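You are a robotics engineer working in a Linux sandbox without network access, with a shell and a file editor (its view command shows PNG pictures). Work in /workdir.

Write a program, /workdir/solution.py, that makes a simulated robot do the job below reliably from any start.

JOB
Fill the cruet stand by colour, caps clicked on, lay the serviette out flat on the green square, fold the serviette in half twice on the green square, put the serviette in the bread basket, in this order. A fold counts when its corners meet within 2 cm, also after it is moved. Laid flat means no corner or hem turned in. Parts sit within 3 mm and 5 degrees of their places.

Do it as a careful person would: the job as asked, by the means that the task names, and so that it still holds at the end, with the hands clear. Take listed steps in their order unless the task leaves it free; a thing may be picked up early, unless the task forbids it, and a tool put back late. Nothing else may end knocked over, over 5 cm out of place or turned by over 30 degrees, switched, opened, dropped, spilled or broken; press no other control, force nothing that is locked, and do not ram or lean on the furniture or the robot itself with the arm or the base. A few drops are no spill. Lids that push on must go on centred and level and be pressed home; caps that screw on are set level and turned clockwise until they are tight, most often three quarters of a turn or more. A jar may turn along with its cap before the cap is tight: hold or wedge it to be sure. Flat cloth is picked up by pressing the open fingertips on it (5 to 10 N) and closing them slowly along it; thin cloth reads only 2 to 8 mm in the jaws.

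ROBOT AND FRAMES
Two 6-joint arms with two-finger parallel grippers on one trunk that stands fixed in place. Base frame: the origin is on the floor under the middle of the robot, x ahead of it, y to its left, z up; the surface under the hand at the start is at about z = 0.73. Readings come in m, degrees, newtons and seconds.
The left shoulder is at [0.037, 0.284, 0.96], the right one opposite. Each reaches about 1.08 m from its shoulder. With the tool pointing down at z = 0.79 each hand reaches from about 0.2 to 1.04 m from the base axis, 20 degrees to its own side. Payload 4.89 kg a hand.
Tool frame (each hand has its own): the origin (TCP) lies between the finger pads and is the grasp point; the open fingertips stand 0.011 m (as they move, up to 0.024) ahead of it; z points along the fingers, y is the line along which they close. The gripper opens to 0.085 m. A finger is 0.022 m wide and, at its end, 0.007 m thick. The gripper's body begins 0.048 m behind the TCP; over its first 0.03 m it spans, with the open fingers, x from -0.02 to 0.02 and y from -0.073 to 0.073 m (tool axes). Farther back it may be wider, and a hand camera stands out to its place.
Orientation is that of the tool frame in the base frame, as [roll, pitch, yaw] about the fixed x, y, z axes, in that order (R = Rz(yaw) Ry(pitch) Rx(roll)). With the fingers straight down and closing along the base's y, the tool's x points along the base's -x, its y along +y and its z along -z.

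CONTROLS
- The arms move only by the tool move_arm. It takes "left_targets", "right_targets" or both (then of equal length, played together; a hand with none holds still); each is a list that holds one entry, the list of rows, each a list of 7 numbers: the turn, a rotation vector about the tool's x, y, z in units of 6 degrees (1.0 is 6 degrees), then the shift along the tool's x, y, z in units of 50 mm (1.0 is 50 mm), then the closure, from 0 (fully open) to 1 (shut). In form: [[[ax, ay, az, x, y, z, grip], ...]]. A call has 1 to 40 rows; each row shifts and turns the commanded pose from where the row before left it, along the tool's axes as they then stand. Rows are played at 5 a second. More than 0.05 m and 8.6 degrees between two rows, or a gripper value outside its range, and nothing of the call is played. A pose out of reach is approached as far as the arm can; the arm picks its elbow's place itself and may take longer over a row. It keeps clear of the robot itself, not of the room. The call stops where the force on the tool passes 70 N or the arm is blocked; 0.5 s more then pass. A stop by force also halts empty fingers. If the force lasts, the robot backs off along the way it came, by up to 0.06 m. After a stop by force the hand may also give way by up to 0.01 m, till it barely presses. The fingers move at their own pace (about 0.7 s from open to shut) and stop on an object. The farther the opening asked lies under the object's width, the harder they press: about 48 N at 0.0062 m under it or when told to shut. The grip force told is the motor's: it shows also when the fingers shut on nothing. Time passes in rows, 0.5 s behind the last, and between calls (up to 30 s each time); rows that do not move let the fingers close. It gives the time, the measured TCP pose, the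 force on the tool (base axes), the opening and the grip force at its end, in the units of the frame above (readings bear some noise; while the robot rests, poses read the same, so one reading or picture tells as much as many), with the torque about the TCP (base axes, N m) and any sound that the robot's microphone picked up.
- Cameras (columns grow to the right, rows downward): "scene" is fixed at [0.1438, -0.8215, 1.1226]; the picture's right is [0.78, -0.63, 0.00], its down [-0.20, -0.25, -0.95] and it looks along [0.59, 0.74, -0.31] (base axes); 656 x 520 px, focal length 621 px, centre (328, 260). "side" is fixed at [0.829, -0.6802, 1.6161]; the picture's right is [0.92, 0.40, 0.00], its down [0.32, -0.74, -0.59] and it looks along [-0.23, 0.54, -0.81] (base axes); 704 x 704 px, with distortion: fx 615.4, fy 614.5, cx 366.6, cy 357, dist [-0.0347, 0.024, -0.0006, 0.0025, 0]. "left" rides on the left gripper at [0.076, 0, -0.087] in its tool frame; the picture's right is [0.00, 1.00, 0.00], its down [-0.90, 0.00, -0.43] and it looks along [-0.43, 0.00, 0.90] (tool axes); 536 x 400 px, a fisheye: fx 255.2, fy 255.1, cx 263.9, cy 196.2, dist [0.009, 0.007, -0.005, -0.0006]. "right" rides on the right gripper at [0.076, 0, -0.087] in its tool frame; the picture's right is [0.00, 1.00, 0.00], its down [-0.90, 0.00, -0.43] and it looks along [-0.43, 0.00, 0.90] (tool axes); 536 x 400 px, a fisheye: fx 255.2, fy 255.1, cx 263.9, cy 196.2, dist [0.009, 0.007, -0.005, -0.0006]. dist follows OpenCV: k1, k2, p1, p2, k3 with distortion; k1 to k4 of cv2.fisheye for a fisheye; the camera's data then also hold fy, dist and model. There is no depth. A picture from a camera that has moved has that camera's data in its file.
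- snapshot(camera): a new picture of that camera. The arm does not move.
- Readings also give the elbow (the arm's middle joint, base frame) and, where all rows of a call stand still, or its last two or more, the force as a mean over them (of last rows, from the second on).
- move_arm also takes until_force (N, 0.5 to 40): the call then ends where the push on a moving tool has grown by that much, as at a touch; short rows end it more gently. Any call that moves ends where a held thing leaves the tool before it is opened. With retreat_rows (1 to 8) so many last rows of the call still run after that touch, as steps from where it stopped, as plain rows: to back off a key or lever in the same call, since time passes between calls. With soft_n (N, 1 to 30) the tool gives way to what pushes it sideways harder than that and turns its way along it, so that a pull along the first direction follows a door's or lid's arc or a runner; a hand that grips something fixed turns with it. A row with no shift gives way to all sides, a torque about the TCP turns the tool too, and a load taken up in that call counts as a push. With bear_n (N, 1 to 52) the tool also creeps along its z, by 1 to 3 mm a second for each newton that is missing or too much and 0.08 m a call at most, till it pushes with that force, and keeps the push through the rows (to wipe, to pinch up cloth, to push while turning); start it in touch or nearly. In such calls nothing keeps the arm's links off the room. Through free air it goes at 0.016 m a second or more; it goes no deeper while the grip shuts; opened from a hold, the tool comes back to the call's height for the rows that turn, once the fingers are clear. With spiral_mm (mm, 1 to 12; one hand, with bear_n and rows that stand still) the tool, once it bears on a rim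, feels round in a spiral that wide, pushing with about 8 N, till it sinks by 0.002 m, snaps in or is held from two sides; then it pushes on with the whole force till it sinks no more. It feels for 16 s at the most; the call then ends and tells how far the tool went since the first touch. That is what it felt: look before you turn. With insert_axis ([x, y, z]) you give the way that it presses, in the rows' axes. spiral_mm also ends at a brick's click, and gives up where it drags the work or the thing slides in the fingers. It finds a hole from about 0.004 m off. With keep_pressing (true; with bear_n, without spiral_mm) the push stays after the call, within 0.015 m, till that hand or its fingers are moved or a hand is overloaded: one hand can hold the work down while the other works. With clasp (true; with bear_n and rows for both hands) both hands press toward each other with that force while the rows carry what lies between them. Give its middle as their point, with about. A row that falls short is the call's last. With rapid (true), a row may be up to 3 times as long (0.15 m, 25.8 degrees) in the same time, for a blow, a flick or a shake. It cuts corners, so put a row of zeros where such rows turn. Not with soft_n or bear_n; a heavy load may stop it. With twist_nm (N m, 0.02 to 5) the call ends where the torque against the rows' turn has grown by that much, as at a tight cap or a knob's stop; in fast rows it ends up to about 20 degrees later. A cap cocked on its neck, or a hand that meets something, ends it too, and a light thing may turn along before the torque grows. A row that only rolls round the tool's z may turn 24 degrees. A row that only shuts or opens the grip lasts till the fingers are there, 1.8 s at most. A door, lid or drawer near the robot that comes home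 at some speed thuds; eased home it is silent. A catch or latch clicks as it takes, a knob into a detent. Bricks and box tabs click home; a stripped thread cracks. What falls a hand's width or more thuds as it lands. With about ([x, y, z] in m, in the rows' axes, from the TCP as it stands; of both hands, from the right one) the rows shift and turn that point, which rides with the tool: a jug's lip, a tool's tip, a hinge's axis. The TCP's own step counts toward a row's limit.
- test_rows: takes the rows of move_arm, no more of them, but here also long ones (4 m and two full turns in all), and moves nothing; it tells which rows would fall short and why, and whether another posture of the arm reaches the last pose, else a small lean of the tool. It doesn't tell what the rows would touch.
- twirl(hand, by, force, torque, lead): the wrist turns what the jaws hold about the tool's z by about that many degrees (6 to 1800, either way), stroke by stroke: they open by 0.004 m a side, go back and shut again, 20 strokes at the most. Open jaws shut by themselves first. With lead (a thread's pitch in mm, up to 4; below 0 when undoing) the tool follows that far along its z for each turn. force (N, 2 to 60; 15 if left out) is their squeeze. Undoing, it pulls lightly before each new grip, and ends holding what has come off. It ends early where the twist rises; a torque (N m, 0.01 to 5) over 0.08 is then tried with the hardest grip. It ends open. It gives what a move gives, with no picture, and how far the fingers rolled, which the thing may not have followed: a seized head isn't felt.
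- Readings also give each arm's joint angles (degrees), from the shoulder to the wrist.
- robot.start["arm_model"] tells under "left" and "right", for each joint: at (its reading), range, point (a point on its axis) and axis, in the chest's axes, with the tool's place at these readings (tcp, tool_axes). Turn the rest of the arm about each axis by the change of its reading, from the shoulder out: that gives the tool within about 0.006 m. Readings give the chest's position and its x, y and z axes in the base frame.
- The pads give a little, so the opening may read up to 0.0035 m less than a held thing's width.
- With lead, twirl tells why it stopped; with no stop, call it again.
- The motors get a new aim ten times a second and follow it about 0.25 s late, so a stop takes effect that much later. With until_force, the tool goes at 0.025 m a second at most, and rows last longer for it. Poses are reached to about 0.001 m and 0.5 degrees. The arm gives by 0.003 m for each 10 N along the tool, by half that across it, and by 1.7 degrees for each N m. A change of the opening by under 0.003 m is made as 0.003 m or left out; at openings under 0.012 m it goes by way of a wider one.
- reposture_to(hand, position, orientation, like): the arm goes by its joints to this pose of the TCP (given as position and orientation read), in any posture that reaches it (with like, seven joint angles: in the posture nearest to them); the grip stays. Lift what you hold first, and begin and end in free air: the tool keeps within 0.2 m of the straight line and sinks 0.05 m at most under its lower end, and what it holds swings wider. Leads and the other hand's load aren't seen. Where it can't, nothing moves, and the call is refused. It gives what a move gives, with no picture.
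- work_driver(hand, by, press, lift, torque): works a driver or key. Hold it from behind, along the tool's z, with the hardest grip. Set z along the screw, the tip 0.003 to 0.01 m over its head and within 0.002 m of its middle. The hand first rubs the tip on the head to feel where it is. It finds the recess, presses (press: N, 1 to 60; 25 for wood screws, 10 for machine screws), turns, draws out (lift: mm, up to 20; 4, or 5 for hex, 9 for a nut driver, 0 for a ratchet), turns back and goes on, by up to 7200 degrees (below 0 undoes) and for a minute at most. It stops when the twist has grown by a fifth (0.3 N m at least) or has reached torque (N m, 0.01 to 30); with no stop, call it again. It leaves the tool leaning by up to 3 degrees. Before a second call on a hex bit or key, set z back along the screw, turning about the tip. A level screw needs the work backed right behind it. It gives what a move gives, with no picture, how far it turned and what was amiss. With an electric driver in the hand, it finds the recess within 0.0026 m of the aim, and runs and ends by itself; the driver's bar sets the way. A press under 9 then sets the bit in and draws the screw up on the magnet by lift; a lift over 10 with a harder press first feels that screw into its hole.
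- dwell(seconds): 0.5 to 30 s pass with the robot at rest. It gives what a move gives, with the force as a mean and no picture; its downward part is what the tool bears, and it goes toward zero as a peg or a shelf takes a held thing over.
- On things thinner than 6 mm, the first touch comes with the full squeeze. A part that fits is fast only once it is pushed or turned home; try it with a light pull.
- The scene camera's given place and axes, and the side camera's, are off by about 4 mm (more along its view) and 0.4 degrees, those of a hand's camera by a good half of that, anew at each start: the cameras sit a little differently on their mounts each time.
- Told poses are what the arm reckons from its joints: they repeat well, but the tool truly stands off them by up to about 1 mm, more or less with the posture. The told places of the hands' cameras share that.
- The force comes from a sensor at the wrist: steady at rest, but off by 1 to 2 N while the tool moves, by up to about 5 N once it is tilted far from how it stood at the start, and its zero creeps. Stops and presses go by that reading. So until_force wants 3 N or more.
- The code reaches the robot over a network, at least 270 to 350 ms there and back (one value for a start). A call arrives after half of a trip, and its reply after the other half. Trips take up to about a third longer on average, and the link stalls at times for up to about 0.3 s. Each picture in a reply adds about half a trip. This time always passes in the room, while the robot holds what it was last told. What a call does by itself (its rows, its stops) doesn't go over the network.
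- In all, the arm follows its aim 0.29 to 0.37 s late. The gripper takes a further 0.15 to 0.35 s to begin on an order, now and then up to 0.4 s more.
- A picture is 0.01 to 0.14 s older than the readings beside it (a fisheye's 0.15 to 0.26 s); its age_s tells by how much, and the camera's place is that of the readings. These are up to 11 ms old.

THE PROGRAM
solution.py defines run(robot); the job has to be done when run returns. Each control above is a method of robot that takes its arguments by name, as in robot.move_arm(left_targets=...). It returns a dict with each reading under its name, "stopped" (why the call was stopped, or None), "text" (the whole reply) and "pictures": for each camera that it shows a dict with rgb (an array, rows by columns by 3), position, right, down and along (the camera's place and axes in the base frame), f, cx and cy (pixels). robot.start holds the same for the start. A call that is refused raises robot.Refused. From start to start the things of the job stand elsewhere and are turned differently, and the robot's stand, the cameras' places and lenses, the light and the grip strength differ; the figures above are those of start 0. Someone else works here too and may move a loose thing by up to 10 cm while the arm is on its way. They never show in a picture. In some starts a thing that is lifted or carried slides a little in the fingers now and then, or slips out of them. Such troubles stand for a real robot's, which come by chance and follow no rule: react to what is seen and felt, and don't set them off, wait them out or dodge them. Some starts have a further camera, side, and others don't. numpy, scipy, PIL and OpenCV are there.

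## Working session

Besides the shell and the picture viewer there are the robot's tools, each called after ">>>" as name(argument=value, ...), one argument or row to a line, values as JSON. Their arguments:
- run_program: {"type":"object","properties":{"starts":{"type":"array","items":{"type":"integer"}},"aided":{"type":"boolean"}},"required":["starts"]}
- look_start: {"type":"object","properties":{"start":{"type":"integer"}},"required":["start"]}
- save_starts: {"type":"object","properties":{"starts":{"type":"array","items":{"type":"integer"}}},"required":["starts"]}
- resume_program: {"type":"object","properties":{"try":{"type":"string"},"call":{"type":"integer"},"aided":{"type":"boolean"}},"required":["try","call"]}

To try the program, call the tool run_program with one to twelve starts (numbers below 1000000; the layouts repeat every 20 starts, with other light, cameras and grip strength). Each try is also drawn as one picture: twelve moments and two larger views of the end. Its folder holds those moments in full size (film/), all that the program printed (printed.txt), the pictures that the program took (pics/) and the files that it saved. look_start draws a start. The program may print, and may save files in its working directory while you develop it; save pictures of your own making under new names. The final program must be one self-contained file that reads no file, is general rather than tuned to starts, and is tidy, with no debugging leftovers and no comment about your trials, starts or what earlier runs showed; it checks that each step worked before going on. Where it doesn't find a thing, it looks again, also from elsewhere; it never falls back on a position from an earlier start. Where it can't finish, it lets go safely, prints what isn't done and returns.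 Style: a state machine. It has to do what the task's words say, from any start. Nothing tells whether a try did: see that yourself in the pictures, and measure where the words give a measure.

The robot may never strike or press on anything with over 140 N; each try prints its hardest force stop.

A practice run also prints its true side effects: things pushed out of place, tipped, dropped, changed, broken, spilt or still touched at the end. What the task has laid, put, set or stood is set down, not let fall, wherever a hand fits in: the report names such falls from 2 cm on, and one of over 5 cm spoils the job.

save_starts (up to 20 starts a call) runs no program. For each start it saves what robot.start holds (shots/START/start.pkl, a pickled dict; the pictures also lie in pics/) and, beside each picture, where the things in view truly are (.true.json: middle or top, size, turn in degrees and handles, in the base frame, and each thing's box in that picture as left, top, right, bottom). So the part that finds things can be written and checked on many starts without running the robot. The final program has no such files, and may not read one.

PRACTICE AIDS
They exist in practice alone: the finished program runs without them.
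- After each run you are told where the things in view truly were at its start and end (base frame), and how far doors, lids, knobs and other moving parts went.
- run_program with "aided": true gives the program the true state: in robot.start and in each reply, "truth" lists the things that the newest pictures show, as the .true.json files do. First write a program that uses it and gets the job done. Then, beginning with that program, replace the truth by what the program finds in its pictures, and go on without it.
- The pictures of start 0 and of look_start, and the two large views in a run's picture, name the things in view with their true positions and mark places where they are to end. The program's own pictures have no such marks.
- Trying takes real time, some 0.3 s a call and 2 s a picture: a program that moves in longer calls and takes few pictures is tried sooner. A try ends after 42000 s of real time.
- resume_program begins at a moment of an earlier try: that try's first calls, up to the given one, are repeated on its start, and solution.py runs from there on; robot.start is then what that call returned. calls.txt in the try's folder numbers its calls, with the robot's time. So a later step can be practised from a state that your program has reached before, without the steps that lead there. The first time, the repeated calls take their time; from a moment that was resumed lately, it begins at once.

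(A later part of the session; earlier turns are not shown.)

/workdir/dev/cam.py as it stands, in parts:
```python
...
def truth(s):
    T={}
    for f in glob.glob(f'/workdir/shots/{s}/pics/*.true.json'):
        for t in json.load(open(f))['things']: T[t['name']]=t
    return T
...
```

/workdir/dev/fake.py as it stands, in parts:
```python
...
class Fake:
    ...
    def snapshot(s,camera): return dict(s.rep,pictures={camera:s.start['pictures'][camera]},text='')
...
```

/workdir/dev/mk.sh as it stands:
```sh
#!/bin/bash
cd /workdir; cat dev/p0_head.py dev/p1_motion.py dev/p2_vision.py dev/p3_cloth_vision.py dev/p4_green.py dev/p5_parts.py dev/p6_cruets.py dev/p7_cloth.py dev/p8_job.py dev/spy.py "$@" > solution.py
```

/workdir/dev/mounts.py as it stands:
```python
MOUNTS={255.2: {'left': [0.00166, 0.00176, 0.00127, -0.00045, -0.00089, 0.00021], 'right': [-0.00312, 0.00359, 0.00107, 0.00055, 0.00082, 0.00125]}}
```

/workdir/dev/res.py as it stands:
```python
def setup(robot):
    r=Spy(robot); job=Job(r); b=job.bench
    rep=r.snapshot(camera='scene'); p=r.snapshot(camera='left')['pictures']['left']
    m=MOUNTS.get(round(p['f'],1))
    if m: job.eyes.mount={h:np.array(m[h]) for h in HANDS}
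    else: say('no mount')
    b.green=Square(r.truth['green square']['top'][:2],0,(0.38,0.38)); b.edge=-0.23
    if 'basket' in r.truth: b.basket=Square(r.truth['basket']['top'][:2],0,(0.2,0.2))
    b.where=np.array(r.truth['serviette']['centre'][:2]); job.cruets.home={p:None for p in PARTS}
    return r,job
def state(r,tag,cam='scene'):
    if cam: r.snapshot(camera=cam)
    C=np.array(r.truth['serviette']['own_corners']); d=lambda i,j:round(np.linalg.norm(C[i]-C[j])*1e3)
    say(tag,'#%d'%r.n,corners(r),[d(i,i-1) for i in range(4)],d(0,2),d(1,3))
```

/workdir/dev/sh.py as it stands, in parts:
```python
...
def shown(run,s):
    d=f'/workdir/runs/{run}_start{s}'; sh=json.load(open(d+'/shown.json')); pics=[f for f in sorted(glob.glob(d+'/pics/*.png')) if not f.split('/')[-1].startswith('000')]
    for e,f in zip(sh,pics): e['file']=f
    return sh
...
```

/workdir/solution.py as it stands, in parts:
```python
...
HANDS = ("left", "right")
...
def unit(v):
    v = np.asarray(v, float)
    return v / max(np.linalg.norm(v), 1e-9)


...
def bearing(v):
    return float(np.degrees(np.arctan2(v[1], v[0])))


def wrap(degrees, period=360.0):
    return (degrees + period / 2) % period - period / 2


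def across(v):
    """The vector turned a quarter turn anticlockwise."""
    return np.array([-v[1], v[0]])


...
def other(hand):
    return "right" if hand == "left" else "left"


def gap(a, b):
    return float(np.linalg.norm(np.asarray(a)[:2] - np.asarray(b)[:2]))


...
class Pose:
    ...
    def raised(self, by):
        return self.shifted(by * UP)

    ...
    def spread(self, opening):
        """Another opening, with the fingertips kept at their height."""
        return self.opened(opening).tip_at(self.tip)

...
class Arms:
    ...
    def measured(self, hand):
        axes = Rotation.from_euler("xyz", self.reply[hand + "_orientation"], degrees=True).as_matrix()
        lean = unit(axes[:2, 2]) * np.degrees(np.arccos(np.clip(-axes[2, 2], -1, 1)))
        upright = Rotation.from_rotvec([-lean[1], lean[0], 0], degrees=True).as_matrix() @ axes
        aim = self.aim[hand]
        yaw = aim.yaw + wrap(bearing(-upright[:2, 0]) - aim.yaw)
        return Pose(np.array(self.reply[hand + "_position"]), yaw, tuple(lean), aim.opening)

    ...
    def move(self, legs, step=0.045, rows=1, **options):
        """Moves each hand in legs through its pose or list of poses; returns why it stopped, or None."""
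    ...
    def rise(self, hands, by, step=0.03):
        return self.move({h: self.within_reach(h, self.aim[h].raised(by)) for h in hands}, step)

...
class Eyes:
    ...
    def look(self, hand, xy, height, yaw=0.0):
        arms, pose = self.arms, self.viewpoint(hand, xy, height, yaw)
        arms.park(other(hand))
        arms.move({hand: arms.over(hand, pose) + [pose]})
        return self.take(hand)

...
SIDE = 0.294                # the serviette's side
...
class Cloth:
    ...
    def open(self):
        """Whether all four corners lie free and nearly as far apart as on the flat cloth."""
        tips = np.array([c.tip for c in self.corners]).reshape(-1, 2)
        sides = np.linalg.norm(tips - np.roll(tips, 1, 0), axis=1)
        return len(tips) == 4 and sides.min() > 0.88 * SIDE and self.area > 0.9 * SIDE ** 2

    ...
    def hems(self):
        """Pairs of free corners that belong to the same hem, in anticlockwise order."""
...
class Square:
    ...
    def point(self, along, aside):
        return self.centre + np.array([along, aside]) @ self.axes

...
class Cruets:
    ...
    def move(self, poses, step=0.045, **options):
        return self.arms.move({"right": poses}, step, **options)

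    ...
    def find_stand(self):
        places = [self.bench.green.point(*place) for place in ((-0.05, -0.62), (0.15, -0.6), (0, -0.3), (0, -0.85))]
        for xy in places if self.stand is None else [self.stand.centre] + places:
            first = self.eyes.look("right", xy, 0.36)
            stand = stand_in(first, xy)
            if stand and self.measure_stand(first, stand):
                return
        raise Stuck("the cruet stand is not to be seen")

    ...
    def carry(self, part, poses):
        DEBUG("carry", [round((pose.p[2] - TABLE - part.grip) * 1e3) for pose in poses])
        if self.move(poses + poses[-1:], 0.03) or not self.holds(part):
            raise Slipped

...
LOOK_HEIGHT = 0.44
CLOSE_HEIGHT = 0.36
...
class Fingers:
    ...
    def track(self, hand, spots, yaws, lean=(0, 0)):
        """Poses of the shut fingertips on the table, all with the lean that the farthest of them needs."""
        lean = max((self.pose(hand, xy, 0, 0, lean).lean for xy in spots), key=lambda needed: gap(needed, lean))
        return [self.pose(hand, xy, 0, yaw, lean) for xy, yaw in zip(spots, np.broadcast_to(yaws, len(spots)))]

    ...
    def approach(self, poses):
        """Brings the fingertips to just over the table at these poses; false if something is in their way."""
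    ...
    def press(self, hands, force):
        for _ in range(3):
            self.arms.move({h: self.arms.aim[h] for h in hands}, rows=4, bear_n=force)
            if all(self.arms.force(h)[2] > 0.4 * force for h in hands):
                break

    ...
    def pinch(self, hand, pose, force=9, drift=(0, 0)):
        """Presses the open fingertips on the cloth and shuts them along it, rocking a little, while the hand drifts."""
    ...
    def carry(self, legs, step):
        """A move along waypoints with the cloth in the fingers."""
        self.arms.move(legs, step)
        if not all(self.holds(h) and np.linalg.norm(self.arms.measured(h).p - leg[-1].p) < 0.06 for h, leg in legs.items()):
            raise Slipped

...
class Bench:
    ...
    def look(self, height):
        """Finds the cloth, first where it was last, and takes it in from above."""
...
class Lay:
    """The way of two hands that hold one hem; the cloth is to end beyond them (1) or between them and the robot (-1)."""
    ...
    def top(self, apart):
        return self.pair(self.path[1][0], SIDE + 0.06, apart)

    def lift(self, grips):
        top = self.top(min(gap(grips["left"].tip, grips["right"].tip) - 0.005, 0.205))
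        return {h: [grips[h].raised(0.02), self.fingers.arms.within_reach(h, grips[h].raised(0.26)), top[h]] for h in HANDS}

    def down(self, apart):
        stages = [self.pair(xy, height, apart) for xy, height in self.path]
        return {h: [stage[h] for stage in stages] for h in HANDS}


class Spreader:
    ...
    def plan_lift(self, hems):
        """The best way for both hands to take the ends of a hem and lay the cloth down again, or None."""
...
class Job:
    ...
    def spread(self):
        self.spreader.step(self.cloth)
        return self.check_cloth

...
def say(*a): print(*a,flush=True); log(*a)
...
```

View /tmp/a.png

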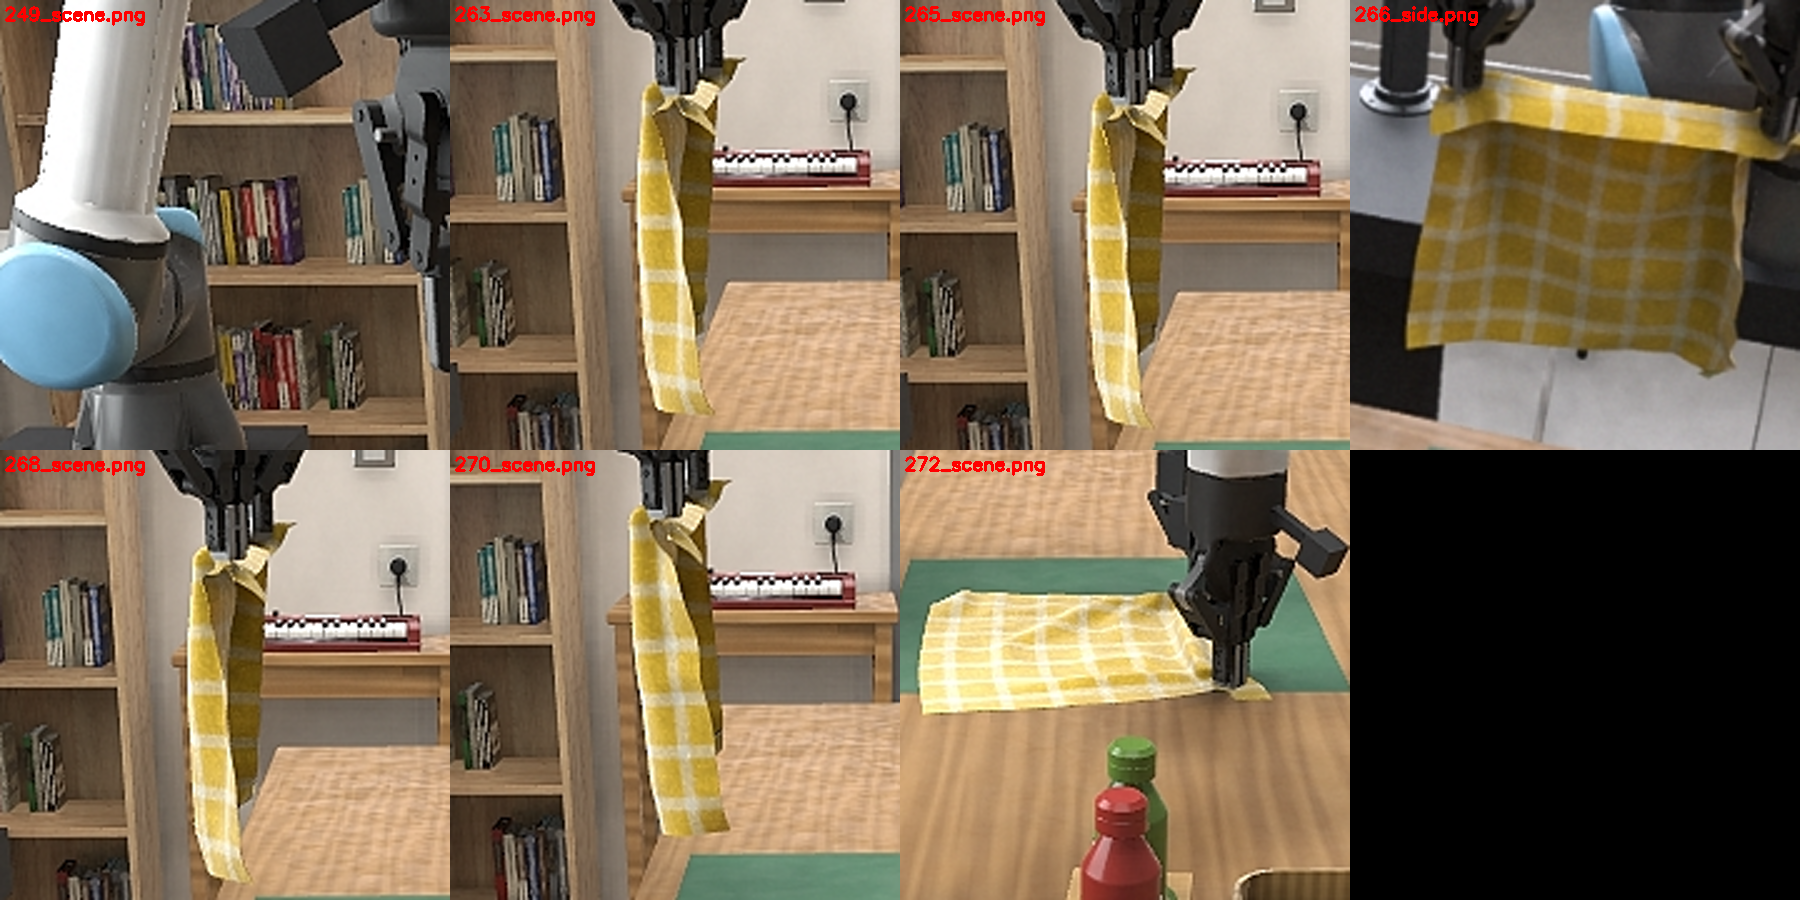

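```bash
cd /workdir; python3 - <<'E'
import json,re
M={}
for s in range(168,180):
    sh=json.load(open(f'runs/033_start{s}/shown.json')); m={}
    for e in sh: m[e['hand']]=[round(x,5) for x in e['mount']]
    st=[e['truth']['cruet stand']['centre'] for e in sh if 'cruet stand' in e['truth']][-1]; M[tuple(st[:2])]=m
open('dev/mounts.py','w').write('MOUNTS='+repr(M)+'\n')
s=open('dev/res.py').read()
s=s.replace("; p=r.snapshot(camera='left')['pictures']['left']","").replace("m=MOUNTS.get(round(p['f'],1))","m=next((v for k,v in MOUNTS.items() if gap(k,r.truth['cruet stand']['centre'])<0.002),None)")
s+='''
def ear(r):
    C=np.array(r.truth['serviette']['own_corners'])[:,:2]
    c=min(range(4),key=lambda c:gap(C[c],C[(c+1)%4])+gap(C[c],C[c-1])+gap(C[c],C[c-2]))
    ideal=C[(c+1)%4]+C[c-1]-C[c-2]; out=unit(across(C[(c+1)%4]-C[c-1])); out*=np.sign(out@(ideal-C[c-2]))
    return c,ideal,out,C[c]
def two(job,spots,hold,force,step=0.006,yaw=None):
    F,arms=job.bench.fingers,job.arms; w='left' if (spots[0]-hold)@[0.3,1]>0 else 'right'
    yaw=wrap(bearing(spots[-1]-spots[0])-90,180) if yaw is None else yaw
    tracks={w:F.track(w,spots,yaw),other(w):F.track(other(w),[hold]*len(spots),0)}
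    if F.approach({h:t[0] for h,t in tracks.items()}):
        F.press(tracks,force)
        arms.move({h:[p.raised(arms.aim[h].p[2]-t[0].p[2]) for p in t[1:]] for h,t in tracks.items()},step,bear_n=force)
        arms.rise(tracks,0.04,0.02)
def flip(job,cl,inset=None):
    S,arms,F=job.spreader,job.arms,job.bench.fingers
    grips,drifts,lay=S.plan_lift(cl.hems()); F.approach(grips)
    for h in HANDS: F.pinch(h,grips[h],drift=drifts[h])
    b=-round(lay.trail[0]); lay=Lay(F,lay.green,lay.green.point(0.02*b,lay.centre[1]-lay.green.centre[1]),b,lay.yaws)
    F.carry(lay.lift({h: arms.aim[h] for h in HANDS}), 0.035)
    arms.move(lay.top(SIDE - 0.02), 0.005, until_force=3)
    F.carry(lay.down(gap(arms.measured("left").tip, arms.measured("right").tip) - 0.005), 0.03)
    return lay
'''
open('dev/res.py','w').write(s)
E
cat > dev/e22.py <<'E'
def run(robot):
    r,job=setup(robot); b,S,arms,F=job.bench,job.spreader,job.arms,job.bench.fingers
    state(r,'start',None); c,ideal,out,tip=ear(r); say(c,ideal,out)
    two(job,[ideal-0.085*out,ideal+0.01*out],ideal-0.29*out,6); state(r,'wipe under')
    cl=b.look(LOOK_HEIGHT)
    lay=flip(job,cl); state(r,'laid')
    arms.move({h:arms.aim[h].spread(0.03) for h in HANDS},rows=3); arms.rise(HANDS,0.05); b.where=lay.centre
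    cl=b.look(CLOSE_HEIGHT); state(r,'flipped',None)
    for force in (3,8):
        c,ideal,out,tip=ear(r); say(c,ideal,out)
        two(job,[tip-0.035*out,tip+0.07*out],tip-0.24*out,force); state(r,'wipe top %d'%force)
        cl=b.look(CLOSE_HEIGHT)
E
dev/mk.sh dev/lab7.py dev/mounts.py dev/res.py dev/e22.py; python3 -c "import ast;ast.parse(open('solution.py').read())"
```

```text
(no output)
```

>>> resume_program(
  try="033_start178",
  call=207,
  aided=true,
)

```text
start 178: the program ran to its end; ended at 594 s after 49 calls; force stops 0; side effects: none; picture: runs/037_start178/film.png
truly, at the start (base frame, m): cruet stand middle [0.586, -0.313, 0.742], turned -97.0 degrees; oil cruet middle [0.47, -0.45, 0.78], turned -58.0 degrees; vinegar cruet middle [0.419, -0.154, 0.78], turned 76.0 degrees; salt cruet middle [0.481, -0.242, 0.757], turned -83.0 degrees; pepper cruet middle [0.481, -0.309, 0.757], turned -92.0 degrees; oil cap middle [0.411, -0.315, 0.739], turned -37.0 degrees; vinegar cap middle [0.493, -0.359, 0.739], turned 61.0 degrees; salt cap middle [0.392, -0.414, 0.739], turned 79.0 degrees; pepper cap middle [0.415, -0.244, 0.739], turned 114.0 degrees; serviette middle [0.571, -0.003, 0.746], its own corners [[0.594, 0.06, 0.731], [0.504, 0.034, 0.733], [0.533, -0.123, 0.731], [0.647, 0.004, 0.731]], 31% lying open; green square top [0.6, 0.35, 0.73], turned -90.0 degrees; basket top [0.753, -0.32, 0.734], turned -90.0 degrees; bread basket middle [0.753, -0.32, 0.75], turned -90.0 degrees
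truly, at the end (base frame, m): cruet stand middle [0.587, -0.313, 0.742], turned -97.0 degrees; oil cruet middle [0.599, -0.221, 0.788], turned -55.0 degrees; vinegar cruet middle [0.591, -0.286, 0.788], turned 79.0 degrees; salt cruet middle [0.583, -0.349, 0.765], turned -81.0 degrees; pepper cruet middle [0.576, -0.409, 0.765], turned -89.0 degrees; oil cap middle [0.599, -0.221, 0.838], turned -94.0 degrees; vinegar cap middle [0.591, -0.286, 0.838], turned 65.0 degrees; salt cap middle [0.583, -0.349, 0.793], turned 43.0 degrees; pepper cap middle [0.576, -0.409, 0.793], turned -23.0 degrees; serviette middle [0.671, 0.373, 0.734], its own corners [[0.547, 0.495, 0.767], [0.75, 0.485, 0.753], [0.828, 0.235, 0.732], [0.538, 0.24, 0.741]], 80% lying open; green square top [0.6, 0.35, 0.73], turned -90.0 degrees; basket top [0.753, -0.32, 0.734], turned -90.0 degrees; peg middle [1.045, 0.395, 0.738], turned 5.0 degrees; peg middle [1.04, 0.45, 0.738], turned -6.0 degrees; bread basket middle [0.753, -0.32, 0.75], turned -90.0 degrees; peg tin middle [1.06, 0.54, 0.75], turned -90.0 degrees
start #1 [[738,426,737],[479,390,731],[445,127,731],[737,133,731]] [293, 262, 265, 292] 419 364
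1 [0.446 0.42 ] [-0.71423672  0.69990421]
wipe under #9 [[732,417,735],[556,359,731],[460,127,731],[745,128,735]] [289, 185, 251, 285] 398 298
laid #23 [[534,409,746],[677,423,753],[773,172,732],[524,146,748]] [263, 144, 270, 251] 337 316
flipped #28 [[532,413,742],[677,423,753],[773,172,732],[528,158,759]] [256, 146, 270, 247] 341 304
1 [0.777 0.427] [0.70710678 0.70710678]
wipe top 3 #35 [[627,436,740],[754,497,754],[821,242,732],[543,219,742]] [233, 142, 265, 279] 274 349
0 [0.476 0.474] [-0.79654853  0.6045746 ]
wipe top 8 #46 [[547,495,767],[750,485,753],[828,235,732],[538,240,741]] [256, 204, 263, 290] 384 324
```

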